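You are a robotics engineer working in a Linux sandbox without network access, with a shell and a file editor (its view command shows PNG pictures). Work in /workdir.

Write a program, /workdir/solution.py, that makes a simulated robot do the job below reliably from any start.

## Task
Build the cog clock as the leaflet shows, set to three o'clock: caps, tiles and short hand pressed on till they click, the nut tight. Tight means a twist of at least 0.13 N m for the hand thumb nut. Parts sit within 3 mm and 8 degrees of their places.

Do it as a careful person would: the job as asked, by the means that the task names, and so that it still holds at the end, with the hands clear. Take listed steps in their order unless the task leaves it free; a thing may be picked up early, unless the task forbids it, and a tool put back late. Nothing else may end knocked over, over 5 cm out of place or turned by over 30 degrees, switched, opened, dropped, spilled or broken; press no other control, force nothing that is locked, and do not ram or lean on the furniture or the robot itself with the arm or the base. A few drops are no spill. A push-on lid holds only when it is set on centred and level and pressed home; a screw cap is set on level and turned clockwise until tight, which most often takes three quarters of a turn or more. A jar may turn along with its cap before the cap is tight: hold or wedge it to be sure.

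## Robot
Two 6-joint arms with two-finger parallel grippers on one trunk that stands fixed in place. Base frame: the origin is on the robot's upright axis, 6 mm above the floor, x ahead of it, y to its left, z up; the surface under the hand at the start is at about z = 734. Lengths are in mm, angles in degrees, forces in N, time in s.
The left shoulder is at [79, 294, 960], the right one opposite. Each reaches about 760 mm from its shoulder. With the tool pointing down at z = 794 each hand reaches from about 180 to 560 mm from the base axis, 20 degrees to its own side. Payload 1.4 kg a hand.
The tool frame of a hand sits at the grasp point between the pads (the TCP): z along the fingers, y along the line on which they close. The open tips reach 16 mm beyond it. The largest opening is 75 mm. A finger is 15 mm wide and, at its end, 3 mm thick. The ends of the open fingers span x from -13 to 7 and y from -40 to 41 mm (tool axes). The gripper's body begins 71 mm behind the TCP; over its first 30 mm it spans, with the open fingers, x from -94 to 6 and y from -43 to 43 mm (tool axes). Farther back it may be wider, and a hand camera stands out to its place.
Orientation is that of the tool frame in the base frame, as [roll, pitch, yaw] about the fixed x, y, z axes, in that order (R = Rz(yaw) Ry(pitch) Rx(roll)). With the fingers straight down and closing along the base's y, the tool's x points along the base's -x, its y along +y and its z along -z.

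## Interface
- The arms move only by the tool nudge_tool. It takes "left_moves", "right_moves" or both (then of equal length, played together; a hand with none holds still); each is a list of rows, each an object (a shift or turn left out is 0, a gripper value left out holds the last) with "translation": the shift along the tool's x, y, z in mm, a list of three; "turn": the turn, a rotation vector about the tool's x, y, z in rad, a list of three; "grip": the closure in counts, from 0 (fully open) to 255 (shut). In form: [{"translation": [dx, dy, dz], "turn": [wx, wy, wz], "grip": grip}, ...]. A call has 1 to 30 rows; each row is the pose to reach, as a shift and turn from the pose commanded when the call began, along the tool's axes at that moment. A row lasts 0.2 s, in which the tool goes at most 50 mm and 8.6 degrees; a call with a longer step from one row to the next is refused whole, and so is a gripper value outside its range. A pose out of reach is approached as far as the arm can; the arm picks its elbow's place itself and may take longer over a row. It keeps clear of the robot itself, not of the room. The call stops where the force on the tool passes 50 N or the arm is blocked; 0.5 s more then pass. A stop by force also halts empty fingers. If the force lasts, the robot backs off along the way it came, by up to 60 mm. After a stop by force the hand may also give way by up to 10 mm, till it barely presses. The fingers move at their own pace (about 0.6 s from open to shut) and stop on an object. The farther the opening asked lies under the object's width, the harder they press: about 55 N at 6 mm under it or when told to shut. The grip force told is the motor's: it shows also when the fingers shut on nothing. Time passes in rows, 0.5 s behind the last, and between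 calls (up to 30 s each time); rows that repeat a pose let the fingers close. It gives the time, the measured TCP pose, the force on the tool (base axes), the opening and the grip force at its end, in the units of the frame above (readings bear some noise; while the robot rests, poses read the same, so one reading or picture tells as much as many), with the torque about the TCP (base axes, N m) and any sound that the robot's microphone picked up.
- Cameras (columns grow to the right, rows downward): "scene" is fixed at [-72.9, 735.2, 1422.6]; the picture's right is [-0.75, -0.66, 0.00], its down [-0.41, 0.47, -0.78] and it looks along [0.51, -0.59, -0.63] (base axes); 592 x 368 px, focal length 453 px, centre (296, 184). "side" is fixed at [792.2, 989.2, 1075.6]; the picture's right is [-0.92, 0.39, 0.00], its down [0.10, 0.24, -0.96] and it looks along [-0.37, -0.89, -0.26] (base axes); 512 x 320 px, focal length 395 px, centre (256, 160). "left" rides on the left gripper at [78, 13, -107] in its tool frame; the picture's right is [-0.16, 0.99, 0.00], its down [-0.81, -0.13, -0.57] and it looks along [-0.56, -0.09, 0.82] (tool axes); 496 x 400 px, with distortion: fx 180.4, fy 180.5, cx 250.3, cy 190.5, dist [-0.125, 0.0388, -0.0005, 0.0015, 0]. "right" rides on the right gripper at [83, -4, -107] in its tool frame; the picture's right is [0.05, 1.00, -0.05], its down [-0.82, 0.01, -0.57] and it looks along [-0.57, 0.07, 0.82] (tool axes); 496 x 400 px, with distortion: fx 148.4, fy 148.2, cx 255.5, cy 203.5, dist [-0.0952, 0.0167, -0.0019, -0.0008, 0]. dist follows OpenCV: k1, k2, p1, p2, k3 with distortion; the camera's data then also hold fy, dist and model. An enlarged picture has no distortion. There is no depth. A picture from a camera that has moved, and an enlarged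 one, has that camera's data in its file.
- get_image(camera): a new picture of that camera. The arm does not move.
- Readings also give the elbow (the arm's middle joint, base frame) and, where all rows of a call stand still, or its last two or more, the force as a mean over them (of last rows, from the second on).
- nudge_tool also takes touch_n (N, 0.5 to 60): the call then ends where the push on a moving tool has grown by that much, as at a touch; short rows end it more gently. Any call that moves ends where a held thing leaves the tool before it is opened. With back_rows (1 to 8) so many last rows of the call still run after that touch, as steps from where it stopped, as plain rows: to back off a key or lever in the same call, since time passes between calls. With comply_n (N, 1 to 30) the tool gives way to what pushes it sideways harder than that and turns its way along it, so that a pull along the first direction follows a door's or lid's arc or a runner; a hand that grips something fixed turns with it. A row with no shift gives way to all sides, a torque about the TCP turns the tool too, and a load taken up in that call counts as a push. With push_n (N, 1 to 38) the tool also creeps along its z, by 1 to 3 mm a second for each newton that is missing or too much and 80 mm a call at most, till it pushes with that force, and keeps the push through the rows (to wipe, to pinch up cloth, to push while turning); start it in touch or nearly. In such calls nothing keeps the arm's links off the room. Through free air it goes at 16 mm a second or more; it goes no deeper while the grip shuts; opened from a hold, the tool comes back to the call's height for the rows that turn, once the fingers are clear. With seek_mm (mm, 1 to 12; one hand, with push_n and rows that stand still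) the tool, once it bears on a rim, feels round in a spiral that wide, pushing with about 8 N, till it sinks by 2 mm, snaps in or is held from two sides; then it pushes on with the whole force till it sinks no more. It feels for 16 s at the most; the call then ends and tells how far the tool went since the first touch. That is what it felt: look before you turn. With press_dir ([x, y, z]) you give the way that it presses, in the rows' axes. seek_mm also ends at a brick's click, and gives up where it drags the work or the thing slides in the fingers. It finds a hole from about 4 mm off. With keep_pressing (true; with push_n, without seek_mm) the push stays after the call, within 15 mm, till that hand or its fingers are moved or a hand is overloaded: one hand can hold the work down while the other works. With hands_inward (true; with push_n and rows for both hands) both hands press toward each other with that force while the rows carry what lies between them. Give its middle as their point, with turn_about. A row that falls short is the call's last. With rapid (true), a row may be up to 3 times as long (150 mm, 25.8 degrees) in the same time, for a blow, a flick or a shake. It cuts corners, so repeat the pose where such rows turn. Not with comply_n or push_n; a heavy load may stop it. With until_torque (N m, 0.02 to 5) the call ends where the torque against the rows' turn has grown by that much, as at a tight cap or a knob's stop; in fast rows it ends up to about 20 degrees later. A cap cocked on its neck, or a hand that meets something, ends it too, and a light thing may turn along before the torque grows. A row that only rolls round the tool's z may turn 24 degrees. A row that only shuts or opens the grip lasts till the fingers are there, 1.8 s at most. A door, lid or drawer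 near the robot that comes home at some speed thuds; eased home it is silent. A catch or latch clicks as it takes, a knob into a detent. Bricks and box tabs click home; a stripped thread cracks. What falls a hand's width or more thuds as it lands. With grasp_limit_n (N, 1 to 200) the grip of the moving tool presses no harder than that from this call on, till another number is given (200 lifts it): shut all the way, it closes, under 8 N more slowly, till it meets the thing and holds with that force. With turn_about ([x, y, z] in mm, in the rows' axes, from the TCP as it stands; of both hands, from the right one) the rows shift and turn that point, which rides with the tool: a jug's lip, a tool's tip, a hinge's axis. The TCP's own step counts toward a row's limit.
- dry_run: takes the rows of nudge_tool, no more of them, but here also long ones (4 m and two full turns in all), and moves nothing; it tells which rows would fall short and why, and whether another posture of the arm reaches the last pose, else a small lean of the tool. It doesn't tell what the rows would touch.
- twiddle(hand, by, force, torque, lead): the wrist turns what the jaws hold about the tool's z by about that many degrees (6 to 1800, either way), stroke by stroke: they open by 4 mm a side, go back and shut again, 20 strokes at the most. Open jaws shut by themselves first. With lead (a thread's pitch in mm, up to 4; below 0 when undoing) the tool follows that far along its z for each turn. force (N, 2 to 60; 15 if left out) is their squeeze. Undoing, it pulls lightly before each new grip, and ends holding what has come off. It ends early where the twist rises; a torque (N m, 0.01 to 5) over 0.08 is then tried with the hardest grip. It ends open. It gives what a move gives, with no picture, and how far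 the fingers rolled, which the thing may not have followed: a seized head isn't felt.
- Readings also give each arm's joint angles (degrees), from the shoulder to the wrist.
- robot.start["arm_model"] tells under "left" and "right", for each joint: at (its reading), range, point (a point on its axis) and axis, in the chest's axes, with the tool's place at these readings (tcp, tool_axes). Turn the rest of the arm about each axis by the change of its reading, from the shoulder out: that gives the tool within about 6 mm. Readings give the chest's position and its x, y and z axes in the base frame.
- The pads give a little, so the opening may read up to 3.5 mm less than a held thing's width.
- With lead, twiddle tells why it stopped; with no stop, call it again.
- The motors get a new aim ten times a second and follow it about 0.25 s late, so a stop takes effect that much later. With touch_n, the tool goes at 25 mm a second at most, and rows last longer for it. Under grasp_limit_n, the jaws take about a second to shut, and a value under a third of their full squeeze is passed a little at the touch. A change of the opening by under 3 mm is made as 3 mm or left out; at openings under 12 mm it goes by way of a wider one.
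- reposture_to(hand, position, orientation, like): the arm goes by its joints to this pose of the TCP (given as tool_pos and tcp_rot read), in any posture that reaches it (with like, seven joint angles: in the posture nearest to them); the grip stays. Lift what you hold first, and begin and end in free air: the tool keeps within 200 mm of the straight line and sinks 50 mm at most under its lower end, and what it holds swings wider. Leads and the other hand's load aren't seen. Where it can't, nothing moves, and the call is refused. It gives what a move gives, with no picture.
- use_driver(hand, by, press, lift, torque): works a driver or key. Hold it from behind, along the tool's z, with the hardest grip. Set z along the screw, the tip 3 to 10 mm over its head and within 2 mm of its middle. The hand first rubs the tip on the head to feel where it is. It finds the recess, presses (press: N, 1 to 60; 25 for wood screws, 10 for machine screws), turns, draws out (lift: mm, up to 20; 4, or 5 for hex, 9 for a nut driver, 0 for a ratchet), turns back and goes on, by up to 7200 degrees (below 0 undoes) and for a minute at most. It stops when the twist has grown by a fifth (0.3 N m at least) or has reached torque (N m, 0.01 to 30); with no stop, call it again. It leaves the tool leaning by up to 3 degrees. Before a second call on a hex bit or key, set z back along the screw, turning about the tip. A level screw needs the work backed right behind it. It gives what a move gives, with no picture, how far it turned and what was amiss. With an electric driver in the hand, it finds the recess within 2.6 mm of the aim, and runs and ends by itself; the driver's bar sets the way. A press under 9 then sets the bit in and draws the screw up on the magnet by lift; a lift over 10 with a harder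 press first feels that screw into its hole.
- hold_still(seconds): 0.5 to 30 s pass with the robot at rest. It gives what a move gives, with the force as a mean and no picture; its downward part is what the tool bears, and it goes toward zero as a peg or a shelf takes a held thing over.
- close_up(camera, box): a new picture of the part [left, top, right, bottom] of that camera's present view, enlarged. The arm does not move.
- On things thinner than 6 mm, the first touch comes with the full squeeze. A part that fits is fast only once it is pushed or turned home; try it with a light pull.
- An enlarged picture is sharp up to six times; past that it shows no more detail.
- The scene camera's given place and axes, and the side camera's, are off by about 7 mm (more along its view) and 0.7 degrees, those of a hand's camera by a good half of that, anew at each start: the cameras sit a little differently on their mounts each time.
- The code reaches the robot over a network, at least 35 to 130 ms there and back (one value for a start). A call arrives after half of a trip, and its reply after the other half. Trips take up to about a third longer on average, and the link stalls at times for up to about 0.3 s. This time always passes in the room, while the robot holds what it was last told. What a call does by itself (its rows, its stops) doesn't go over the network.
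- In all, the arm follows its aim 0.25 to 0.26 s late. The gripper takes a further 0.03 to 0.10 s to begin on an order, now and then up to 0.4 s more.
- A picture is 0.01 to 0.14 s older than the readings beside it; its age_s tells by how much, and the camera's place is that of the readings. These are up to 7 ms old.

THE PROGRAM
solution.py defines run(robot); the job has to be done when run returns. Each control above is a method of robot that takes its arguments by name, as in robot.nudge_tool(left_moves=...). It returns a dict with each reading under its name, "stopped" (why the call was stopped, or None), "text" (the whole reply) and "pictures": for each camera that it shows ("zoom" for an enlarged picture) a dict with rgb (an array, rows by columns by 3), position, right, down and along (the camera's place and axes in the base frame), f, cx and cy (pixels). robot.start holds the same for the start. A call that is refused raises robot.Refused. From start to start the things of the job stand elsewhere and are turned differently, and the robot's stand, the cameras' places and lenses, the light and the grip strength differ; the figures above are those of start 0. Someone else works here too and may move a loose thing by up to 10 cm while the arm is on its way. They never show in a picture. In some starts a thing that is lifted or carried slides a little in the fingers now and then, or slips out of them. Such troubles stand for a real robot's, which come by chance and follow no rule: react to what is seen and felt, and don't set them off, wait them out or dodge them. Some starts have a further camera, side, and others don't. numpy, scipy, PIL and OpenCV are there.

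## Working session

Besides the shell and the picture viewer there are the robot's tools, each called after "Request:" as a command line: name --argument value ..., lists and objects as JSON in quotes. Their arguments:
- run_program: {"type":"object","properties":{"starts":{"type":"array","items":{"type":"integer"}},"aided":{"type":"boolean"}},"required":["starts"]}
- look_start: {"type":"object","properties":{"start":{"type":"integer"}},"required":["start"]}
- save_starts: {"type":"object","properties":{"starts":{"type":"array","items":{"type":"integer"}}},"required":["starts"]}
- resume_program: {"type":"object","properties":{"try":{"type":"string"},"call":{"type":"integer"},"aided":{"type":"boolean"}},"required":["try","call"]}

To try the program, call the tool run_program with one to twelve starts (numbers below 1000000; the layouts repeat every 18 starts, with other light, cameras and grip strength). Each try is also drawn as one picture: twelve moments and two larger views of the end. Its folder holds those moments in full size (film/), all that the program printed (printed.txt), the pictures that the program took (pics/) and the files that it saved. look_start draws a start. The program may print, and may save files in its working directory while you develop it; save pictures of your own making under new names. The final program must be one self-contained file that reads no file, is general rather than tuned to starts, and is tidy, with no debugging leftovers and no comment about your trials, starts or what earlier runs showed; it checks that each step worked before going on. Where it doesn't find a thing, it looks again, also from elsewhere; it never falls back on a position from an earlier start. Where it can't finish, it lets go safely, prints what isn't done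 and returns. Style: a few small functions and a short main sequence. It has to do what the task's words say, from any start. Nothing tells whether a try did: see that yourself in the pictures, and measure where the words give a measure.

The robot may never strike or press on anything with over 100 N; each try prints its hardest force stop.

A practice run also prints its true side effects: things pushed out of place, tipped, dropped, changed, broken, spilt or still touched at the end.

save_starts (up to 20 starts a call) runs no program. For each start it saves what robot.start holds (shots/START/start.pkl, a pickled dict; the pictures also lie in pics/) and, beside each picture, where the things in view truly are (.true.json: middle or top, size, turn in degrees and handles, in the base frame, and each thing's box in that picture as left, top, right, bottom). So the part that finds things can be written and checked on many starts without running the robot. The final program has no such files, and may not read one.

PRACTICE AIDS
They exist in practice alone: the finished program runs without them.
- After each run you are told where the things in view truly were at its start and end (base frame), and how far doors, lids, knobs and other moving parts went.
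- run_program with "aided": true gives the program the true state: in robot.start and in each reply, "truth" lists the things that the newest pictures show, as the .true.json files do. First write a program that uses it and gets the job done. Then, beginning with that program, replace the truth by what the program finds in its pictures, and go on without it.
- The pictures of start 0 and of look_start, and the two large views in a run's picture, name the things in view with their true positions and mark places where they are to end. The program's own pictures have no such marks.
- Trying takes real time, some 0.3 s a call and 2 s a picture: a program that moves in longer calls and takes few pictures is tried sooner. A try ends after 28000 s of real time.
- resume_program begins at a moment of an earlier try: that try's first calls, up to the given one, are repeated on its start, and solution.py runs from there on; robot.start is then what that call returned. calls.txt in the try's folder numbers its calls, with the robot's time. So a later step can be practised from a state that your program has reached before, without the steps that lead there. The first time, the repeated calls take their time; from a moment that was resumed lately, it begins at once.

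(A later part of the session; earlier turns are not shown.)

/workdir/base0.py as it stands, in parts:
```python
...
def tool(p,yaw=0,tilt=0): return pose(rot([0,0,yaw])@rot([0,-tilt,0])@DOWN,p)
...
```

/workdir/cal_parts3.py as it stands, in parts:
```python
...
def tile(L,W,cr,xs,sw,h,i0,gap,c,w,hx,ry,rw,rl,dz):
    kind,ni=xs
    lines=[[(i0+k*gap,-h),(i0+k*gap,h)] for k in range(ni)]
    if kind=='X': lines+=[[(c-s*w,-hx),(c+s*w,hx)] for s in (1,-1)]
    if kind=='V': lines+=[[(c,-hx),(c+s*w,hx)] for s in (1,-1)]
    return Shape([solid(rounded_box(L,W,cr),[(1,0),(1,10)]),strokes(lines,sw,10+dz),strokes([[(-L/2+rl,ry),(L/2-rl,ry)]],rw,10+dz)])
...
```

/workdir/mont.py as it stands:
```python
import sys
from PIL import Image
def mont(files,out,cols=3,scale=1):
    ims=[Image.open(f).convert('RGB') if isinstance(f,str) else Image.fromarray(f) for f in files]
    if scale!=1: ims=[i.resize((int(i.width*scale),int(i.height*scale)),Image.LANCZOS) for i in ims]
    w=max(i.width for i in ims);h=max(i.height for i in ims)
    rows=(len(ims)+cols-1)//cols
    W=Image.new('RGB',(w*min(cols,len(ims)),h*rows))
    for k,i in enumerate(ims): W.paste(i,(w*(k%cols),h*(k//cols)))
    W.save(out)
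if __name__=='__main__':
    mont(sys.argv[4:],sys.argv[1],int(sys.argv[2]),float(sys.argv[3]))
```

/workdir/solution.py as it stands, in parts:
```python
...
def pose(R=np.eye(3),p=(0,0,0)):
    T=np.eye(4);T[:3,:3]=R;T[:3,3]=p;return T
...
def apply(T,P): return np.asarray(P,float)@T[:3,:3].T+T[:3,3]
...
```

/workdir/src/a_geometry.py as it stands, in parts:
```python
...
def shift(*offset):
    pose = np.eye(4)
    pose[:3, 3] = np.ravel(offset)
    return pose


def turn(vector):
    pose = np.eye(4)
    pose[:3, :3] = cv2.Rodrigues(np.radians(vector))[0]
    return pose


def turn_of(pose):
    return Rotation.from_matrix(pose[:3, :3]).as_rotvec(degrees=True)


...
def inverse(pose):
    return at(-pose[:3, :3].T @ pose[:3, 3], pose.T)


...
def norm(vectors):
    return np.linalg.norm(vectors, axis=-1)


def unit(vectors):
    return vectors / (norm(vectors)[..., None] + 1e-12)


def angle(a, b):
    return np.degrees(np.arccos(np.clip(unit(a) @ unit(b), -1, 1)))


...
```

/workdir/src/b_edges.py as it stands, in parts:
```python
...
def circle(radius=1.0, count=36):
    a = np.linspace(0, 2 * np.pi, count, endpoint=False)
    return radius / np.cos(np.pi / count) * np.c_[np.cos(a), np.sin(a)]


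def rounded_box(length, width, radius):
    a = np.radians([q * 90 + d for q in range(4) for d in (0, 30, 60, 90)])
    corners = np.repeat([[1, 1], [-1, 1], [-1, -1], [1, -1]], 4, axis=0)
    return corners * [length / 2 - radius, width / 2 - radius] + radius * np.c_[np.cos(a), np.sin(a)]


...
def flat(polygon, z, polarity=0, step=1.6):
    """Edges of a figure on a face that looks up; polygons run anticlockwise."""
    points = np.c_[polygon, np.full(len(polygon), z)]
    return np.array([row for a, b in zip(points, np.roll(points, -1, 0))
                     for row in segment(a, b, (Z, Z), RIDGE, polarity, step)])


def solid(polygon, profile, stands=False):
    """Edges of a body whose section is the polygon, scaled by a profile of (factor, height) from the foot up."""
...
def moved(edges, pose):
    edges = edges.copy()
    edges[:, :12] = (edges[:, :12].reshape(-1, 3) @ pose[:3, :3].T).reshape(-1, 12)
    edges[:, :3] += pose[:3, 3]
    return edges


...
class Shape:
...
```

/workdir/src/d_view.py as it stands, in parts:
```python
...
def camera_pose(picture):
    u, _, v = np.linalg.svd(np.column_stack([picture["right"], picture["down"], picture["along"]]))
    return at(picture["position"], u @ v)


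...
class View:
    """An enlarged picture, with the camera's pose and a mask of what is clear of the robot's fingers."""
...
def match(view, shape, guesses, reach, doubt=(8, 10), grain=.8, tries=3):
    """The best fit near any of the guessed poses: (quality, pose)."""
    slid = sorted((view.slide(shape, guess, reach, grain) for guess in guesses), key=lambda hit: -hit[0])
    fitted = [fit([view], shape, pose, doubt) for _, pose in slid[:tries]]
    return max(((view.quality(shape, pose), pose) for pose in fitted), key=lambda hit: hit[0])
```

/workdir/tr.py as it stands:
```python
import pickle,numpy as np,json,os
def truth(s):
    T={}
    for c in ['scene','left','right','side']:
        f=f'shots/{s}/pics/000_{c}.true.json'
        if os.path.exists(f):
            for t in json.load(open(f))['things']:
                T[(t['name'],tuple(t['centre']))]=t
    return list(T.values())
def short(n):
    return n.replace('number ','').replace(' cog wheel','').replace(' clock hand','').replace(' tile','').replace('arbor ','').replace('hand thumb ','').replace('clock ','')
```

```bash
cd /workdir; cat > src/c_kit.py <<'EOF'
# ---------------------------------------------------------------- the kit, at its nominal size

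FACE_HEIGHT, PANEL_RADIUS, MAT_THICKNESS = 28, 120, 11


def polar(radius, angles):
    return np.c_[radius * np.cos(angles), radius * np.sin(angles)]


def on_dial(hour, radius, height=0):
    """A place in the panel's frame: z up from its face, y toward twelve o'clock."""
    return shift(radius * np.sin(hour * np.pi / 6), radius * np.cos(hour * np.pi / 6), height)


def panel_shape():
    def pin(radius, foot, top):
        return solid(circle(1, 12), [(radius, foot), (radius, top - 1.2), (radius - 1.2, top)], True)

    edges = [flat(circle(114, 120), 0, -1, 9), flat(circle(118, 120), 0, 1, 9), pin(2, 57, 64.6),
             solid(circle(1, 24), [(7, 0), (7, 40)], True), solid(circle(1, 18), [(4.5, 40), (4.5, 47.5)], True)]
    posts = [(0, 0, 7, 0, 40), (0, 0, 4.5, 40, 56), (0, 0, 2, 56, 65)]
    for hour in range(12):
        if hour % 3:
            edges.append(moved(flat(circle(3, 12), 0, 1), on_dial(hour, 100)))
        else:
            edges.append(moved(pin(2.5, 0, 5.8), on_dial(hour, 98)))
            posts.append((*on_dial(hour, 98)[:2, 3], 2.5, 0, 5))
    for hour in range(0, 12, 2):
        place, (collar, top) = on_dial(hour, 50), (1, 11) if hour % 4 else (14, 32)
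        edges += [moved(flat(circle(6, 24), collar, 1), place), moved(pin(2.5, collar, top), place)]
        posts += [(*place[:2, 3], 6, 0, collar), (*place[:2, 3], 2.5, collar, top)]
    return Shape(edges, posts)


def cog_shape(teeth, spokes, radius):
    flanks = 2 * np.pi / teeth * np.add.outer(np.arange(teeth), [-.3, -.13, .13, .3]).ravel()
    edges = [flat(polar(radius - np.tile([3.9, 0, 0, 3.9], teeth), flanks), 4, step=3),
             solid(circle(), [(8.5, 4), (8.5, 11.8)], True), flat(circle(2.8, 16), 12, -1)]
    half, across = np.pi / spokes, np.linspace(-1, 1, 7)
    for middle in half * np.arange(1, 2 * spokes, 2):
        window = [polar(r, middle + steps * (half - 1.85 / r))
                  for r, steps in ((radius - 9, across), (11.1, across[::-2]))]
        edges.append(flat(np.vstack(window), 4, step=2.5))
    return Shape(edges, [(0, 0, radius, 0, 4), (0, 0, 8.5, 4, 12)])


def strokes(lines, width, z):
    boxes = []
    for a, b in np.array(lines, float):
        side = unit(b - a)[::-1] * [width / 2, -width / 2]
        boxes.append(np.float32([a + side, b + side, b - side, a - side]))
    edges = np.vstack([flat(box, z, -1) for box in boxes])
    return edges[[all(cv2.pointPolygonTest(box, tuple(p), True) < .05 for box in boxes) for p in edges[:, :2]]]


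def hole_below(radius):
    return moved(flat(circle(radius, 16), 0, -1), turn(180 * X))


def tile_shape(numeral, length):
    letters = {"I": (3.6, [(0, 0)]), "V": (9, [(0, -3.35), (0, 3.35)]), "X": (9, [(-3.7, 3.7), (3.7, -3.7)])}
    x, lines = -sum(letters[letter][0] for letter in numeral) / 2, []
    for width, legs in map(letters.get, numeral):
        lines += [[(x + width / 2 + foot, -6), (x + width / 2 + head, 6)] for foot, head in legs]
        x += width
    underline = [[(1.9 - length / 2, -7.4), (length / 2 - 1.9, -7.4)]]
    return Shape([solid(rounded_box(length, 18, 2), [(1, 0), (1, 10)]), hole_below(2.7),
                  strokes(lines, 2.06, 10.4), strokes(underline, 1.28, 10.4)],
                 [(k * (length / 2 - 9), 0, 9, 0, 10) for k in (-1, 1)])


def hand_shape(length, neck, spade, height, hole):
    half = [(neck + 7, spade), (neck, 1.8), (8, 2.8), (-8, 3.5), (-16, 4.1)]
    outline = np.array([(length, 0)] + half + [(x, -y) for x, y in half[::-1]])
    blade = [(x, 0, 1.5, 0, 2) for x in np.arange(-14, length - 2, 6)]
    return Shape([solid(outline, [(1, 0), (1, 2)]), solid(circle(), [(9, 0), (9, height)]), flat(hole, height, -1, 1)],
                 [(0, 0, 9, -1, height)] + blade)


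def cap_shape():
    return Shape([solid(circle(), [(8, 0), (8, 8.8), (5, 11)]), hole_below(2.7)], [(0, 0, 8, 0, 8.8)])


def nut_shape():
    return Shape([solid(circle(), [(8.3, .6), (8.3, 9.2), (7.5, 10)]), flat(circle(3, 16), 10),
                  flat(circle(2.3, 16), 9.25, -1), hole_below(2.5)], [(0, 0, 8.3, .6, 9.2)])


EOF
cat > src/e_linkage.py <<'EOF'
# ---------------------------------------------------------------- the arms

DOWN = np.diag([-1., 1, -1, 1])


def tool_attitude(heading, lean=0):
    """Fingers down, the camera on the side away from the heading; lean tips the fingers along the heading."""
    return turn(heading * Z) @ turn(-lean * Y) @ DOWN


class Linkage:
    """Forward and inverse kinematics of an arm's six joints."""

    HOME = np.array([0., 0, 90, 90, 90, 0])

    def __init__(self, model, chest):
        used = [0, 1, 3, 4, 5, 6]
        self.low, self.high = np.array(model["range"])[used].T
        self.zero, self.axes = np.array(model["at"])[used], unit(np.array(model["axis"])[used])
        self.points = np.array(model["point"])[used] + chest
        attitude = Rotation.from_matrix(np.transpose(model["tool_axes"])).as_matrix()
        self.tool = at(np.add(model["tcp"], chest), attitude)
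        links = self.links(self.HOME)
        self.points = np.array([apply(link, point) for link, point in zip(links, self.points)])
        self.axes = np.array([link[:3, :3] @ axis for link, axis in zip(links, self.axes)]).round()
        self.tool, self.zero = links[-1] @ self.tool, self.HOME
        self.wrist = np.r_[self.points[5, :2], self.points[4, 2], 1]

    def links(self, angles):
        turns = [shift(point) @ turn(axis * change) @ shift(-point)
                 for point, axis, change in zip(self.points, self.axes, angles - self.zero)]
        return list(itertools.accumulate(turns, np.matmul))

    def forward(self, angles):
        return self.links(angles)[-1] @ self.tool

    def heading(self, point):
        x, y = point[:2] - self.points[0, :2]
        return np.degrees(np.arctan2(y, x))

    def solve(self, poses):
        """Joint angles for a stack of tool poses, and the degrees left to the nearest limit (< 0: out of reach)."""
        base, shoulder, elbow, pitch = self.points[:4]
        change = poses @ inverse(self.tool)
        wrist = (change @ self.wrist)[:, :3] - base
        out = norm(wrist[:, :2])
        heading = np.arctan2(wrist[:, 1], wrist[:, 0]) - (self.wrist[1] - base[1]) / out
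        attitude = Rotation.from_rotvec(np.outer(-heading, Z)) * Rotation.from_matrix(change[:, :3, :3])
        slope, sway, roll = attitude.as_euler("YXZ").T

        def planar(vector):
            return vector[0] - 1j * vector[2]

        upper, fore, hand = planar(elbow - shoulder), planar(pitch - elbow), planar(self.wrist[:3] - pitch)
        span = out - 1j * wrist[:, 2] - planar(shoulder - base) - hand * np.exp(1j * slope)
        cosine = (abs(span) ** 2 - abs(upper) ** 2 - abs(fore) ** 2) / (2 * abs(upper * fore))
        bend = np.arccos(np.clip(cosine, -1, 1))
        fold = bend - np.angle(fore / upper)
        lift = np.angle(span / (upper + fore * np.exp(1j * fold)))
        angles = self.HOME + self.axes.sum(1) * np.degrees(np.c_[heading, lift, fold, slope - lift - fold, sway, roll])
        stretch = np.where(cosine < 1, np.degrees(bend) - 8, -8 - 100 * (cosine - 1))
        return angles, np.minimum(np.minimum(angles - self.low, self.high - angles).min(1), stretch)

    def angles(self, pose):
        return self.solve(pose[None])[0][0]


EOF
cat > dev1.py <<'EOF'
import pickle
D=[]
class Arm:
    def __init__(s,robot,side):
        s.robot,s.side=robot,side; s.take(robot.start); s.cmd=s.T.copy(); s.grip=0
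        s.k=Linkage(robot.start['arm_model'][side],robot.start['chest position'])
        s.mount=inverse(s.T)@camera_pose(robot.start['pictures'][side])
    def take(s,r):
        s.r=r; k=s.side
        s.T=at(r[k+'_tool_pos'],Rotation.from_euler('xyz',r[k+'_tcp_rot'],degrees=True).as_matrix())
        s.F=np.array(r[k+'_contact_force']); s.q=np.delete(r[k+'_joint angles'],2); s.opening=r[k+'_opening']
    def move(s,T,grip=None,step=40,hold=0,**kw):
        if grip is not None: s.grip=grip
        M=inverse(s.cmd)@T; w=np.radians(turn_of(M)); d=M[:3,3]
        n=int(max(1,np.ceil(norm(d)/step),np.ceil(np.degrees(norm(w))/8)))
        rows=[{'translation':(d*i/n).tolist(),'turn':(w*i/n).tolist(),'grip':s.grip} for i in range(1,n+1)]
        rows+=rows[-1:]*hold
        r=s.robot.nudge_tool(**{s.side+'_moves':rows},**kw); s.take(r); s.cmd=T.copy()
        if r['stopped']: print('STOP',r['stopped'])
        return r
    def sync(s,T):
        r=s.robot.reposture_to(hand=s.side,position=T[:3,3].tolist(),orientation=Rotation.from_matrix(T[:3,:3]).as_euler('xyz',degrees=True).tolist(),like=list(s.r[s.side+'_joint angles']));s.take(r);s.cmd=T.copy();return r
    def log(s,tag,pic=None): D.append(dict(side=s.side,T=s.T,cmd=s.cmd,q=s.q,F=s.F,pic=pic,tag=tag,t=s.r['time'],opening=s.opening,grip=s.grip,chest=s.r['chest position'],caxes=s.r['chest axes']))
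    def look(a,centre,radius,tag=''):
        p=a.robot.start['pictures'][a.side]
        c=apply(inverse(a.T@a.mount),centre)
        P=c+radius*np.array([[1,0,0],[-1,0,0],[0,.8,0],[0,-.8,0.]])
        K=np.array([[p['f'],0,p['cx']],[0,p['fy'],p['cy']],[0,0,1]])
        uv=cv2.projectPoints(P,np.zeros(3),np.zeros(3),K,np.array(p['dist']))[0][:,0]
        box=np.clip([*uv.min(0),*uv.max(0)],0,[496,400,496,400]).round().astype(int).tolist()
        a.log(tag,a.robot.close_up(camera=a.side,box=box)['pictures']['zoom'])
def extra(r):
    return ' | '.join(l for l in r['text'].split('\n') if not l.startswith(('left_','right_','chest','time')))
EOF
cat > t1.py <<'EOF'
def run(robot):
    L=Arm(robot,'left');R=Arm(robot,'right')
    C=np.array([435,74,785.]); rng=np.random.default_rng(0)
    R.move(at((250,-300,950),tool_attitude(0)))
    for a in (L,R):
        h=a.k.heading(C); n=0
        while n<24:
            T=at(C+rng.uniform([-110,-130,110],[110,130,220]),tool_attitude(h+rng.uniform(-95,95),rng.uniform(-20,25))@turn(X*rng.uniform(-20,20)))
            c=apply(inverse(T@a.mount),C)
            if a.k.solve(T[None])[1][0]<4 or abs(c[0]/c[2])>.4 or not -.75<c[1]/c[2]<-.2: continue
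            a.move(T,hold=2); a.look(C,150,'rand'); n+=1
        T=at(C+[0,0,105],tool_attitude(h,5 if a is L else 20)); a.move(T,hold=2); a.log('pre')
        print(extra(a.sync(T))); a.look(C,150,'sync')
        q0=a.k.angles(T)
        for j in range(6):
            for d in [.5,1,1.5,2,1.6,1.2,.8,.4,0,-.5,-1,-2,0]:
                a.move(a.k.forward(q0+np.eye(6)[j]*d*(1 if j<3 else 2))); a.look(C,150,f'j{j}')
        a.take(robot.hold_still(seconds=5)); a.look(C,150,'still')
        a.move(at((330,330 if a is L else -200,900),tool_attitude(0)))
        for g in (0,60,120,180,220,255):
            a.move(a.cmd,grip=g,hold=2); a.look(apply(a.T,[0,0,-10]),70,'grip')
    pickle.dump(D,open('D.pkl','wb'))
EOF
cat src/[a-e]_*.py dev1.py t1.py > solution.py
```

```text
(no output)
```

Request:
run_program --starts '[9,27]'

```text
start 9: the program crashed; ended at 196 s after 251 calls; force stops 0; side effects: none; picture: runs/006_start9/film.png
truly, at the start (base frame, mm): copper cog wheel middle [246.0, 302.0, 754.0], turned 107.0 degrees; silver cog wheel middle [468.0, 410.0, 756.0], turned -18.0 degrees; teal cog wheel middle [581.0, 270.0, 752.0], turned -52.0 degrees; gold cog wheel middle [314.0, 369.0, 756.0], turned 89.0 degrees; red cog wheel middle [400.0, 249.0, 756.0], turned 109.0 degrees; blue cog wheel middle [450.0, 324.0, 756.0], turned -69.0 degrees; long clock hand middle [595.0, -153.0, 754.0], turned 24.0 degrees; arbor cap middle [303.0, 43.0, 756.0], turned -107.0 degrees; arbor cap middle [365.0, -56.0, 756.0], turned 81.0 degrees; number twelve tile middle [400.0, -269.0, 755.0], turned -36.0 degrees; number three tile middle [292.0, -8.0, 755.0], turned -105.0 degrees; number six tile middle [427.0, -308.0, 751.0], turned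 83.0 degrees; number nine tile middle [339.0, -269.0, 755.0], turned 104.0 degrees; short clock hand middle [458.0, -87.0, 755.0], turned 51.0 degrees; hand thumb nut middle [368.0, -135.0, 755.0], turned 143.0 degrees; clock panel middle [445.0, 74.0, 795.0], turned -85.0 degrees
truly, at the end (base frame, mm): copper cog wheel middle [246.0, 302.0, 754.0], turned 107.0 degrees; silver cog wheel middle [468.0, 410.0, 756.0], turned -18.0 degrees; teal cog wheel middle [581.0, 270.0, 752.0], turned -52.0 degrees; gold cog wheel middle [314.0, 369.0, 756.0], turned 89.0 degrees; red cog wheel middle [400.0, 249.0, 756.0], turned 109.0 degrees; blue cog wheel middle [450.0, 324.0, 756.0], turned -69.0 degrees; long clock hand middle [595.0, -153.0, 754.0], turned 24.0 degrees; arbor cap middle [508.0, -245.0, 756.0], turned 103.0 degrees; arbor cap middle [303.0, 43.0, 756.0], turned -107.0 degrees; arbor cap middle [365.0, -56.0, 756.0], turned 81.0 degrees; number twelve tile middle [400.0, -269.0, 755.0], turned -36.0 degrees; number three tile middle [292.0, -8.0, 755.0], turned -105.0 degrees; number six tile middle [427.0, -308.0, 751.0], turned 83.0 degrees; number nine tile middle [339.0, -269.0, 755.0], turned 104.0 degrees; short clock hand middle [458.0, -87.0, 755.0], turned 51.0 degrees; hand thumb nut middle [368.0, -135.0, 755.0], turned 143.0 degrees

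Traceback (most recent call last):
  File "solution.py", line 490, in run
    a.move(T,hold=2); a.look(C,150,'rand'); n+=1
                      ~~~~~~^^^^^^^^^^^^^^
  File "solution.py", line 477, in look
    a.log(tag,a.robot.close_up(camera=a.side,box=box)['pictures']['zoom'])
              ~~~~~~~~~~~~~~~~^^^^^^^^^^^^^^^^^^^^^^^
Refused: the box must be [left, top, right, bottom]

start 27: the program crashed; ended at 195 s after 253 calls; force stops 0; side effects: none; picture: runs/006_start27/film.png
truly, at the start (base frame, mm): copper cog wheel middle [246.0, 302.0, 754.0], turned 107.0 degrees; silver cog wheel middle [468.0, 410.0, 756.0], turned -18.0 degrees; teal cog wheel middle [581.0, 270.0, 752.0], turned -52.0 degrees; gold cog wheel middle [314.0, 369.0, 756.0], turned 89.0 degrees; red cog wheel middle [400.0, 249.0, 756.0], turned 109.0 degrees; blue cog wheel middle [450.0, 324.0, 756.0], turned -69.0 degrees; long clock hand middle [595.0, -153.0, 754.0], turned 24.0 degrees; arbor cap middle [303.0, 43.0, 756.0], turned -107.0 degrees; arbor cap middle [365.0, -56.0, 756.0], turned 81.0 degrees; number twelve tile middle [400.0, -269.0, 755.0], turned -36.0 degrees; number three tile middle [292.0, -8.0, 755.0], turned -105.0 degrees; number six tile middle [427.0, -308.0, 751.0], turned 82.0 degrees; number nine tile middle [339.0, -269.0, 755.0], turned 104.0 degrees; short clock hand middle [458.0, -87.0, 755.0], turned 51.0 degrees; hand thumb nut middle [368.0, -135.0, 755.0], turned 143.0 degrees; clock panel middle [445.0, 74.0, 795.0], turned -85.0 degrees
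truly, at the end (base frame, mm): copper cog wheel middle [246.0, 302.0, 754.0], turned 107.0 degrees; silver cog wheel middle [468.0, 410.0, 756.0], turned -18.0 degrees; teal cog wheel middle [581.0, 270.0, 752.0], turned -52.0 degrees; gold cog wheel middle [314.0, 369.0, 756.0], turned 89.0 degrees; red cog wheel middle [400.0, 249.0, 756.0], turned 109.0 degrees; blue cog wheel middle [450.0, 324.0, 756.0], turned -69.0 degrees; long clock hand middle [595.0, -153.0, 754.0], turned 24.0 degrees; arbor cap middle [508.0, -245.0, 756.0], turned 103.0 degrees; arbor cap middle [303.0, 43.0, 756.0], turned -107.0 degrees; arbor cap middle [365.0, -56.0, 756.0], turned 81.0 degrees; number twelve tile middle [400.0, -269.0, 755.0], turned -36.0 degrees; number three tile middle [292.0, -8.0, 755.0], turned -105.0 degrees; number six tile middle [427.0, -308.0, 751.0], turned 82.0 degrees; number nine tile middle [339.0, -269.0, 755.0], turned 104.0 degrees; short clock hand middle [458.0, -87.0, 755.0], turned 51.0 degrees; hand thumb nut middle [368.0, -135.0, 755.0], turned 143.0 degrees

Traceback (most recent call last):
  File "solution.py", line 490, in run
    a.move(T,hold=2); a.look(C,150,'rand'); n+=1
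                      ~~~~~~^^^^^^^^^^^^^^
  File "solution.py", line 477, in look
    a.log(tag,a.robot.close_up(camera=a.side,box=box)['pictures']['zoom'])
              ~~~~~~~~~~~~~~~~^^^^^^^^^^^^^^^^^^^^^^^
Refused: the box must be [left, top, right, bottom]
```

```bash
cd /workdir; cat runs/006_start9/printed.txt | head -5; tail -n 8 runs/006_start9/calls.txt; for f in $(ls runs/006_start9/pics/*.json | tail -n 4); do head -c 150 $f; echo; done; cat > lib.py <<'EOF'
import glob
for _f in sorted(glob.glob('/workdir/src/*.py')): exec(compile(open(_f).read(),_f,'exec'))
import pickle
from mont import mont
from tr import truth,short
np.set_printoptions(suppress=True,linewidth=170,precision=2)
EOF
python3 -c "
from lib import *
s=pickle.load(open('shots/9/start.pkl','rb'))
for side in ('left','right'):
    k=Linkage(s['arm_model'][side],s['chest position']);print(k.axes.sum(1),k.points.round(1).tolist(),k.tool[:3,3],turn_of(k.tool@DOWN))
    for q in np.random.uniform([-50,0,30,-60,40,-100],[50,80,150,60,140,100],(2,6)): print(k.angles(k.forward(q))-q)
"
```

```text
Traceback (most recent call last):
243 185.2 s close_up
244 189.0 s nudge_tool
245 189.1 s close_up
246 191.9 s nudge_tool
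247 191.9 s close_up
248 194.3 s nudge_tool
249 194.4 s close_up
250 196.0 s nudge_tool
{"position": [456.3, -188.4, 1018.6], "right": [-0.6883, 0.69, 0.2238], "down": [0.4699, 0.1892, 0.8622], "along": [0.5526, 0.6986, -0.4545], "f": 454
{"position": [333.3, -128.6, 1066.2], "right": [0.7502, 0.2226, 0.6227], "down": [0.0731, -0.9638, 0.2565], "along": [0.6572, -0.1468, -0.7392], "f": 
{"position": [397.9, -234.3, 964.3], "right": [-0.1336, 0.8754, 0.4645], "down": [0.3547, -0.3954, 0.8473], "along": [0.9254, 0.278, -0.2577], "f": 39
{"position": [320.3, -203.8, 1039.1], "right": [0.6019, 0.5276, 0.5995], "down": [0.2735, -0.8414, 0.4659], "along": [0.7503, -0.1165, -0.6507], "f": 
[-1.  1.  1.  1.  1.  1.] [[60.2, 300.2, 919.1], [80.2, 300.2, 960.0], [80.2, 300.2, 1224.0], [325.2, 300.2, 1284.0], [364.7, 300.2, 1210.0], [325.2, 300.2, 1174.7]] [ 281.22  300.19 1043.71] [-0.   -0.01  0.  ]
[-0. -0.  0. -0. -0. -0.]
[-0. -0.  0.  0. -0. -0.]
[ 1.  1.  1.  1. -1. -1.] [[60.2, -299.8, 919.1], [80.2, -299.7, 960.0], [80.2, -299.8, 1224.0], [325.2, -299.8, 1284.0], [364.8, -299.8, 1210.0], [325.2, -299.8, 1174.7]] [ 281.19 -299.75 1043.66] [0.   0.01 0.  ]
[ 0.    0.    0.   -0.01 -0.    0.  ]
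[ 0.  0. -0. -0.  0.  0.]
```

```bash
cd /workdir; sed -i 's/^def run(robot):/def main(robot):/; /pickle.dump/d' t1.py; cat >> dev1.py <<'EOF'
def run(robot):
    try: main(robot)
    except Exception as e: print('EXC',repr(e))
    pickle.dump(D,open('D.pkl','wb'))
EOF
sed -i "s/tag=tag,t=/tag=tag,extra=extra(s.r),t=/" dev1.py; sed -i 's/a.move(T,hold=2); a.look(C,150,.rand.); n+=1/(a.sync(T) if n%4==0 else a.move(T,hold=2)); a.look(C,150,"rand"); n+=1/' t1.py
cat src/[a-e]_*.py dev1.py t1.py > solution.py
```

```text
(no output)
```

Request:
run_program --starts '[9]'

```text
start 9: the program ran to its end; ended at 299 s after 445 calls; force stops 0; side effects: none; picture: runs/007_start9/film.png
truly, at the start (base frame, mm): copper cog wheel middle [246.0, 302.0, 754.0], turned 107.0 degrees; silver cog wheel middle [468.0, 410.0, 756.0], turned -18.0 degrees; teal cog wheel middle [581.0, 270.0, 752.0], turned -52.0 degrees; gold cog wheel middle [314.0, 369.0, 756.0], turned 89.0 degrees; red cog wheel middle [400.0, 249.0, 756.0], turned 109.0 degrees; blue cog wheel middle [450.0, 324.0, 756.0], turned -69.0 degrees; long clock hand middle [595.0, -153.0, 754.0], turned 24.0 degrees; arbor cap middle [303.0, 43.0, 756.0], turned -107.0 degrees; arbor cap middle [365.0, -56.0, 756.0], turned 81.0 degrees; number twelve tile middle [400.0, -269.0, 755.0], turned -36.0 degrees; number three tile middle [292.0, -8.0, 755.0], turned -105.0 degrees; number six tile middle [427.0, -308.0, 751.0], turned 83.0 degrees; number nine tile middle [339.0, -269.0, 755.0], turned 104.0 degrees; short clock hand middle [458.0, -87.0, 755.0], turned 51.0 degrees; hand thumb nut middle [368.0, -135.0, 755.0], turned 143.0 degrees; clock panel middle [445.0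, 74.0, 795.0], turned -85.0 degrees
truly, at the end (base frame, mm): copper cog wheel middle [246.0, 302.0, 754.0], turned 107.0 degrees; silver cog wheel middle [468.0, 410.0, 756.0], turned -18.0 degrees; teal cog wheel middle [581.0, 270.0, 752.0], turned -52.0 degrees; gold cog wheel middle [314.0, 369.0, 756.0], turned 89.0 degrees; red cog wheel middle [400.0, 249.0, 756.0], turned 109.0 degrees; blue cog wheel middle [450.0, 324.0, 756.0], turned -69.0 degrees; long clock hand middle [595.0, -153.0, 754.0], turned 24.0 degrees; arbor cap middle [508.0, -245.0, 756.0], turned 103.0 degrees; arbor cap middle [303.0, 43.0, 756.0], turned -107.0 degrees; arbor cap middle [365.0, -56.0, 756.0], turned 81.0 degrees; number twelve tile middle [400.0, -269.0, 755.0], turned -36.0 degrees; number three tile middle [292.0, -8.0, 755.0], turned -105.0 degrees; number six tile middle [427.0, -308.0, 751.0], turned 83.0 degrees; number nine tile middle [339.0, -269.0, 755.0], turned 104.0 degrees; short clock hand middle [458.0, -87.0, 755.0], turned 51.0 degrees; hand thumb nut middle [368.0, -135.0, 755.0], turned 143.0 degrees
```

```bash
cd /workdir; python3 -c "
from lib import *
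D=pickle.load(open('runs/007_start9/D.pkl','rb'))
s=pickle.load(open('shots/9/start.pkl','rb'))
K={side:Linkage(s['arm_model'][side],s['chest position']) for side in ('left','right')}
for side in K:
  for d in [d for d in D if d['side']==side][:12]:
    k=K[side];print(side[0],d['q']-k.angles(d['cmd']),(d['T']-d['cmd'])[:3,3].round(1),(k.forward(d['q'])-d['T'])[:3,3].round(1),d['extra'][-70:] if len(d['extra'])>66 else '')
"
```

```text
l [-0.15 -0.32  0.37  0.05  0.78  3.39] [-1.9  3.7  1.4] [ 0.2  0.5 -0.3] 
l [ 0.26  0.16  0.24 -0.65 -0.31 -0.56] [ 0.9 -3.  -2.6] [ 0.4 -0.2  0.5] 
l [-0.06  0.39 -0.29  0.68  0.47  0.48] [-1.   2.  -1.1] [ 0.2  0.1 -0.1] 
l [-0.23  0.   -0.12 -0.16  0.41 -0.95] [ 1.2  2.3 -0. ] [ 0.2  0.4 -0.3] 
l [-0.14  0.19 -0.11  0.99 -0.65  3.04] [-6.1  1.7 -2.8] [0.5 0.2 0.2] 
l [-0.07 -0.36  0.55 -0.91  0.32 -0.71] [2.9 0.6 0.9] [ 0.2  0.3 -0.3] 
l [-0.07  0.41 -0.09  0.41  0.05 -0.55] [-2.1  0.6 -2.2] [0.5 0.6 0. ] 
l [-0.13  0.19 -0.15 -0.43 -0.35  0.5 ] [ 1.9 -1.3 -0. ] [ 0.3 -0.  -0. ] 
l [-0.11 -0.48  0.54  0.44 -1.92  2.87] [-8.2 -0.4 -3. ] [0.5 0.3 0.3] 
l [-0.02  0.39 -0.21  0.63  0.21 -0.99] [-1.9  2.1 -2.2] [ 0.  -0.  -0.2] 
l [ 0.11  0.11  0.29  0.18 -0.48  0.69] [-3.1 -1.6 -2.4] [ 0.3  0.4 -0.3] 
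l [ 0.08 -0.06 -0.26 -0.15  0.59  0.54] [ 1.5 -0.   1.8] [ 0.4 -0.2  0.3] 
r [ 0.01 -0.21  0.03 -0.78  0.96 -2.16] [ 2.4 -1.7 -0. ] [ 0.3 -0.1  0. ] 
r [-26.98  23.88 -34.75  12.73 -25.39 111.5 ] [ 94.7  -6.5 -18.2] [-0.1  0.4 -0.2] egrees) | right joints allow a turn about the tool's z of: [60.0, 0.0]
r [-22.22   6.2   -0.87   0.87 -12.17 116.01] [ 74.9 -34.3 -29.8] [0.5 0.3 0.2] 
r [-12.04  -0.83  13.39 -16.74 -15.24  92.09] [ 84.   28.7 -30.9] [0.2 0.4 0.1] rees) | right joints allow a turn about the tool's z of: [0.0, -240.0]
r [ 0.    0.34 -0.12  1.94 -1.66  2.81] [-7.6 -0.9 -1.8] [-0.1  0.4 -0.1] 
r [ 0.   -0.06  0.04 -0.55  0.57  0.57] [2.  0.1 0.4] [0.1 0.4 0.4] 
r [-0.08 -0.11  0.37  0.34 -0.67 -0.61] [-3.2 -0.9 -2.1] [ 0.5 -0.1  0.4] 
r [-0.14  0.41 -0.32  0.55 -0.52 -0.63] [-1.7 -0.6 -1.4] [ 0.5  0.1 -0. ] 
r [ 0.02 -0.77  1.16 -1.69  0.68  2.7 ] [2.1 0.6 2.5] [-0.   0.3 -0.2] 
r [ 0.11 -0.59  1.1  -1.21 -0.35 -0.72] [-0.6  2.5 -0.8] [0.3 0.1 0.3] 
r [-0.04  0.42 -0.36  0.62  0.42 -0.81] [ 0.2 -2.8 -1.9] [0.2 0.6 0.2] 
r [-0.05 -0.5   0.47 -0.38 -0.36  0.51] [-0.4  0.4  2.2] [-0.3  0.3 -0. ] 
```

```bash
cd /workdir; cat > an1.py <<'EOF'
from lib import *
import time
D=pickle.load(open('runs/007_start9/D.pkl','rb'))
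print([d['extra'][:200] for d in D if len(d['extra'])>66][:1])
sh=panel_shape(); P0=at([435,73,777],turn([0,0,-85])); t=time.time()
for d in D:
    if d['pic'] is None or d['tag']=='grip': continue
    v=View(d['pic'],camera_pose(d['pic']))
    q,T=match(v,sh,[P0@at([0,0,dz],turn([0,0,a])) for a in (-3,0,3) for dz in (-20,-10,0)],40,grain=2,tries=2)
    d['cam']=inverse(T)@v.pose; d['qual']=q
print(time.time()-t,np.percentile([d['qual'] for d in D if 'qual' in d],[0,2,5,10,50,100]))
pickle.dump([{k:(v if k!='pic' or v is None else {a:b for a,b in v.items() if a!='rgb'}) for k,v in d.items()} for d in D],open('an1.pkl','wb'))
mont([d['pic']['rgb'] for d in D if d['tag']=='grip'][:6],'v/a.png',3)
EOF
python3 an1.py; cat > an2.py <<'EOF'
from lib import *
D=pickle.load(open('an1.pkl','rb')); s=pickle.load(open('shots/9/start.pkl','rb'))
for side in ('left','right'):
    k=Linkage(s['arm_model'][side],s['chest position'])
    E=[d for d in D if d['side']==side and d.get('qual',0)>.45]
    M=np.mean([inverse(d['T'])@camera_pose(d['pic']) for d in E],0)
    for d in E:
        d['qf']=k.angles(camera_pose(d['pic'])@inverse(M))
        L=k.links(d['qf']); P=[apply(l,p) for l,p in zip(L,k.points)]; A=[l[:3,:3]@a for l,a in zip(L,k.axes)]
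        com=[(1,(P[1]+P[2])/2,1.2),(2,(P[2]+P[3])/2,.9),(3,P[4],.4),(4,P[5],.35),(5,apply(d['T'],[-40,0,-100]),.7)]
        d['tau']=np.array([sum(m*9.81e-3*A[j]@np.cross(c-P[j],-Z) for i,c,m in com if i>=j) for j in range(6)])
    R=[d for d in E if d['tag']=='rand']
    def res(x,mode,E=R):
        out=[]
        for d in E:
            q=d['qf']+np.r_[0,x[:4],0]+(mode>0)*d['tau']*np.r_[0,x[17:21],0]+(mode>1)*np.tanh(d['tau']/.05)*np.r_[0,0,0,x[21:23],0]
            C=k.forward(q)@M@at(x[4:7],turn(x[7:10])); c=d['cam'].copy(); c[:3,3]*=1+x[16]
            C2=at([435,73,777]+x[10:13],turn([0,0,-85+x[13]]))@c
            tip=apply(inverse(M),[0,0,0])
            out.append(np.r_[apply(C2,tip)-apply(C,tip),3*turn_of(C2@inverse(C))])
        return np.array(out)
    print(side,len(R),'raw',res(np.r_[np.zeros(16),-.0375,np.zeros(6)],0).std(0))
    for mode in (0,1,2):
        r=least_squares(lambda x:np.r_[res(x,mode).ravel(),x*.02],np.zeros(23));x=r.x
        print(mode,res(x,mode).std(0),'off',x[:4],'mount',x[4:10],'pan',x[10:14],'s',round(1+x[16],4),x[17:])
    pickle.dump((x,M,E),open(f'an2{side}.pkl','wb'))
    if side=='left':
      for j in range(6):
        F=[d for d in E if d['tag']==f'j{j}']; q0=k.angles(F[-1]['cmd'])
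        def true(d):
            c=d['cam'].copy(); c[:3,3]*=1+x[16]
            return k.angles(at([435,73,777]+x[10:13],turn([0,0,-85+x[13]]))@c@inverse(M@at(x[4:7],turn(x[7:10]))))
        if j in(0,3): print('cmd ',np.array([k.angles(d['cmd'])[j]-q0[j] for d in F]))
        print(j,'read-cmd',np.array([d['qf'][j]-k.angles(d['cmd'])[j] for d in F]))
        print('  true-read',np.array([true(d)[j]-d['qf'][j] for d in F]))
EOF
python3 an2.py
```

```text
["right hand out of reach, approached as far as the arm can: row 4 (row 4: joint 4 at its end (1 is at the shoulder); short by 4.0 mm and 8.0 degrees) | right joints allow a turn about the tool's z of: "]
27.314046621322632 [0.03 0.06 0.11 0.13 0.36 0.57]
left 7 raw [4.75 3.81 1.79 1.22 1.14 0.59]
0 [0.7  0.42 1.02 0.43 0.97 0.62] off [-0.48  3.26 -0.75  0.98] mount [ 9.03 -5.4   0.3  -0.27 -2.72  3.13] pan [-8.35  6.22 -9.09  0.33] s 0.9512 [0. 0. 0. 0. 0. 0.]
1 [0.22 0.34 0.93 0.58 0.65 0.59] off [-1.38 -0.97  1.24  1.13] mount [ 8.81 -5.6  -1.2  -0.18 -2.38  2.9 ] pan [-7.1   5.49 -1.3   0.72] s 0.9633 [ 0.1   0.4   1.02 -2.    0.    0.  ]
2 [0.22 0.32 0.86 0.59 0.54 0.59] off [-1.27  1.27 -9.47  1.26] mount [ 9.15 -5.77 -0.51 -0.12 -2.51  3.04] pan [-8.05  5.86 -7.45  0.54] s 0.9587 [ 0.08  0.27  0.54 -0.24  9.41 -0.44]Traceback (most recent call last):
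  File "/workdir/an2.py", line 29, in <module>
    F=[d for d in E if d['tag']==f'j{j}']; q0=k.angles(F[-1]['cmd'])
                                                       ~^^^^
IndexError: list index out of range
```

```bash
cd /workdir; cat >> lib.py <<'EOF'
def draw(v,items,k=1,text=''):
    im=cv2.resize(v.image.astype(np.uint8),None,fx=k,fy=k,interpolation=cv2.INTER_CUBIC)
    m=cv2.resize(v.clear,None,fx=k,fy=k,interpolation=cv2.INTER_NEAREST); im[(m>0)&(cv2.erode(m,np.ones((3,3)))==0)]=(255,0,255)
    for sh,T in items:
        for u in (v.edges(sh,T)[1]+.5)*k: im[int(u[1]):int(u[1])+1+(k>1),int(u[0]):int(u[0])+1+(k>1)]=(0,255,0)
    cv2.putText(im,text,(4,16),0,.5,(255,255,0),1,cv2.LINE_AA)
    return im
EOF
python3 -c "
from lib import *
D=pickle.load(open('runs/007_start9/D.pkl','rb'));A=pickle.load(open('an1.pkl','rb'))
print(np.array([a['qual'] for a in A[:24]]))
o=np.argsort([a['qual'] for a in A[:24]]);sh=panel_shape();out=[]
for i in o[[0,4,12]]:
    v=View(D[i]['pic'],A[i]['cam']);out.append(draw(v,[(sh,np.eye(4))],1,str(A[i]['qual'])[:4]))
mont(out+[d['pic']['rgb'] for d in D if d['tag']=='grip'][:6][::2],'v/a.png',3)
"
```

```text
[0.48 0.27 0.06 0.47 0.48 0.11 0.32 0.06 0.37 0.13 0.05 0.14 0.05 0.45 0.44 0.03 0.48 0.09 0.08 0.14 0.07 0.45 0.11 0.48]
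```

View /workdir/v/a.png

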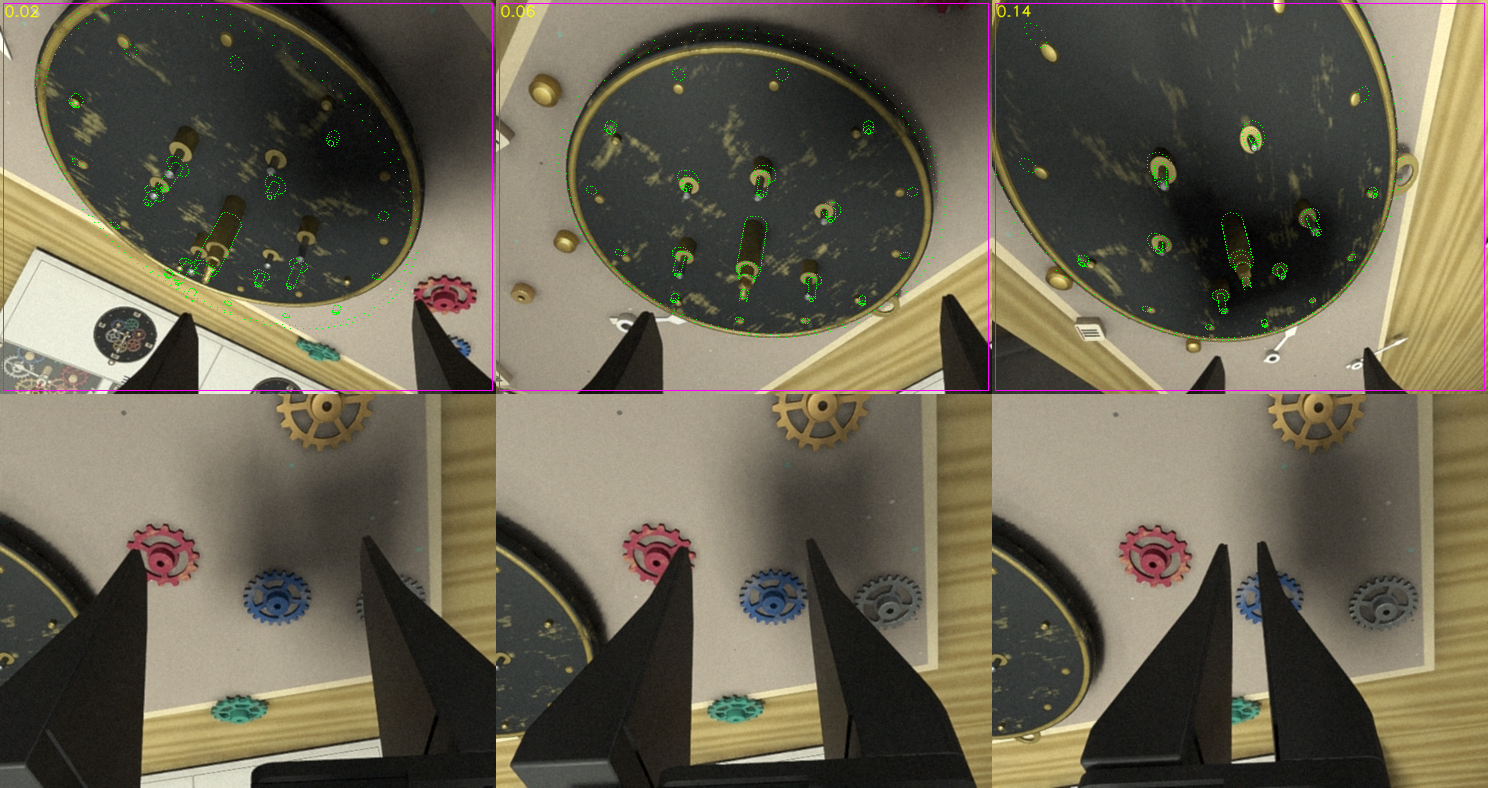

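```bash
cd /workdir; python3 - <<'EOF'
s=open('an1.py').read()
s=s.replace("q,T=match(v,sh,[P0@at([0,0,dz],turn([0,0,a])) for a in (-3,0,3) for dz in (-20,-10,0)],40,grain=2,tries=2)","""ring=Shape([flat(circle(114,120),0,-1,9),flat(circle(118,120),0,1,9)])
    ray=P0[:3,3]-v.pose[:3,3]
    q,T=match(v,ring,[shift(ray*dz)@P0@turn([a,b,0]) for a in (-4,0,4) for b in (-4,0,4) for dz in (-.04,0,.04,.08,.12)],50,grain=3,tries=4)
    q,T=match(v,sh,[T@turn([0,0,a]) for a in range(-8,9,2)],6,grain=1.5,tries=2)""")
open('an1.py','w').write(s)
EOF
python3 an1.py | tail -n 1; sed -i 's/>.45/>.3/' an2.py; python3 an2.py
```

```text
54.32176852226257 [0.04 0.08 0.09 0.12 0.18 0.52]
left 13 raw [3.46 3.98 2.04 2.8  2.31 0.92]
0 [1.46 1.47 0.98 0.92 1.94 0.73] off [-0.19 -3.01  5.94  0.57] mount [ 6.3  -0.5  -5.09 -0.22 -2.4   3.7 ] pan [-12.01   4.49  21.06   0.39] s 0.9596 [0. 0. 0. 0. 0. 0.]
1 [1.5  1.4  1.   0.93 1.91 0.73] off [-0.26 -3.7   5.88  0.56] mount [ 6.31 -1.16 -4.24 -0.23 -2.38  3.71] pan [-11.81   4.34  20.23   0.39] s 0.9593 [0.01 0.12 0.3  0.   0.   0.  ]
2 [1.45 1.24 0.99 0.95 1.94 0.76] off [-0.35 -3.61  8.59  0.63] mount [ 6.19 -1.08 -4.22 -0.3  -2.34  3.65] pan [-12.05   4.57  21.35   0.46] s 0.9596 [ 0.02  0.07  0.44 -3.51 -2.54  0.45]
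cmd  [ 1.5  1.6  0.8  0.4  0.  -0.5 -1.  -2.   0. ]
0 read-cmd [-0.27  0.   -0.07 -0.02 -0.04 -0.04 -0.02 -0.08 -0.14]
  true-read [-0.34  0.01 -0.    0.29  0.01  0.03 -0.03 -0.01 -0.25]
1 read-cmd [-0.52 -0.24 -0.17  0.17  0.41  0.07  0.54  0.73  0.73 -0.19]
  true-read [ 0.67 -1.11 -1.12 -1.1  -3.21 -3.13 -0.95 -0.84 -1.35 -2.81]
2 read-cmd [ 0.22 -0.06  0.03 -0.08  0.04 -0.1  -0.8  -0.08]
  true-read [-1.35 -1.79 -1.78 -1.56 -1.59 -1.7  -2.71 -0.56]
cmd  [ 1.   2.   3.2  2.4  1.6  0.8  0.  -2.   0. ]
3 read-cmd [-0.23 -0.31  0.05  0.41  0.66  0.73  0.55  0.51 -0.91]
  true-read [4.93 5.33 5.31 5.57 5.44 4.97 5.63 5.05 5.44]
4 read-cmd [-0.76 -0.76 -0.69  0.36  0.54  0.71]
  true-read [0.67 0.46 1.32 0.53 0.63 0.57]
5 read-cmd [-0.63 -0.68  0.84  0.68  0.75  0.95  1.02  1.02]
  true-read [-0.47 -0.5   0.15 -0.02 -0.   -1.01 -0.39 -0.42]
right 14 raw [1.21 1.7  1.42 1.55 0.77 1.2 ]
0 [0.77 1.25 1.01 1.05 0.85 1.14] off [-0.29 -0.13  1.76 -0.83] mount [ 2.1  -0.01 -1.05 -0.34 -1.62  1.95] pan [-6.95  2.03  7.18  0.36] s 0.9527 [0. 0. 0. 0. 0. 0.]
1 [0.7  1.14 0.99 1.04 0.73 1.15] off [-0.13  1.02  1.21 -0.83] mount [ 1.97 -2.45  1.52 -0.32 -1.64  1.95] pan [-6.43  2.59  3.93  0.35] s 0.9524 [-0.01 -0.24  1.14  1.52  0.    0.  ]
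2 [0.7  1.13 0.99 1.03 0.76 1.15] off [-0.13  1.04  1.52 -0.83] mount [ 1.98 -2.43  1.47 -0.32 -1.64  1.96] pan [-6.44  2.59  3.94  0.34] s 0.9525 [-0.01 -0.24  1.14  2.04 -0.31 -0.08]
```

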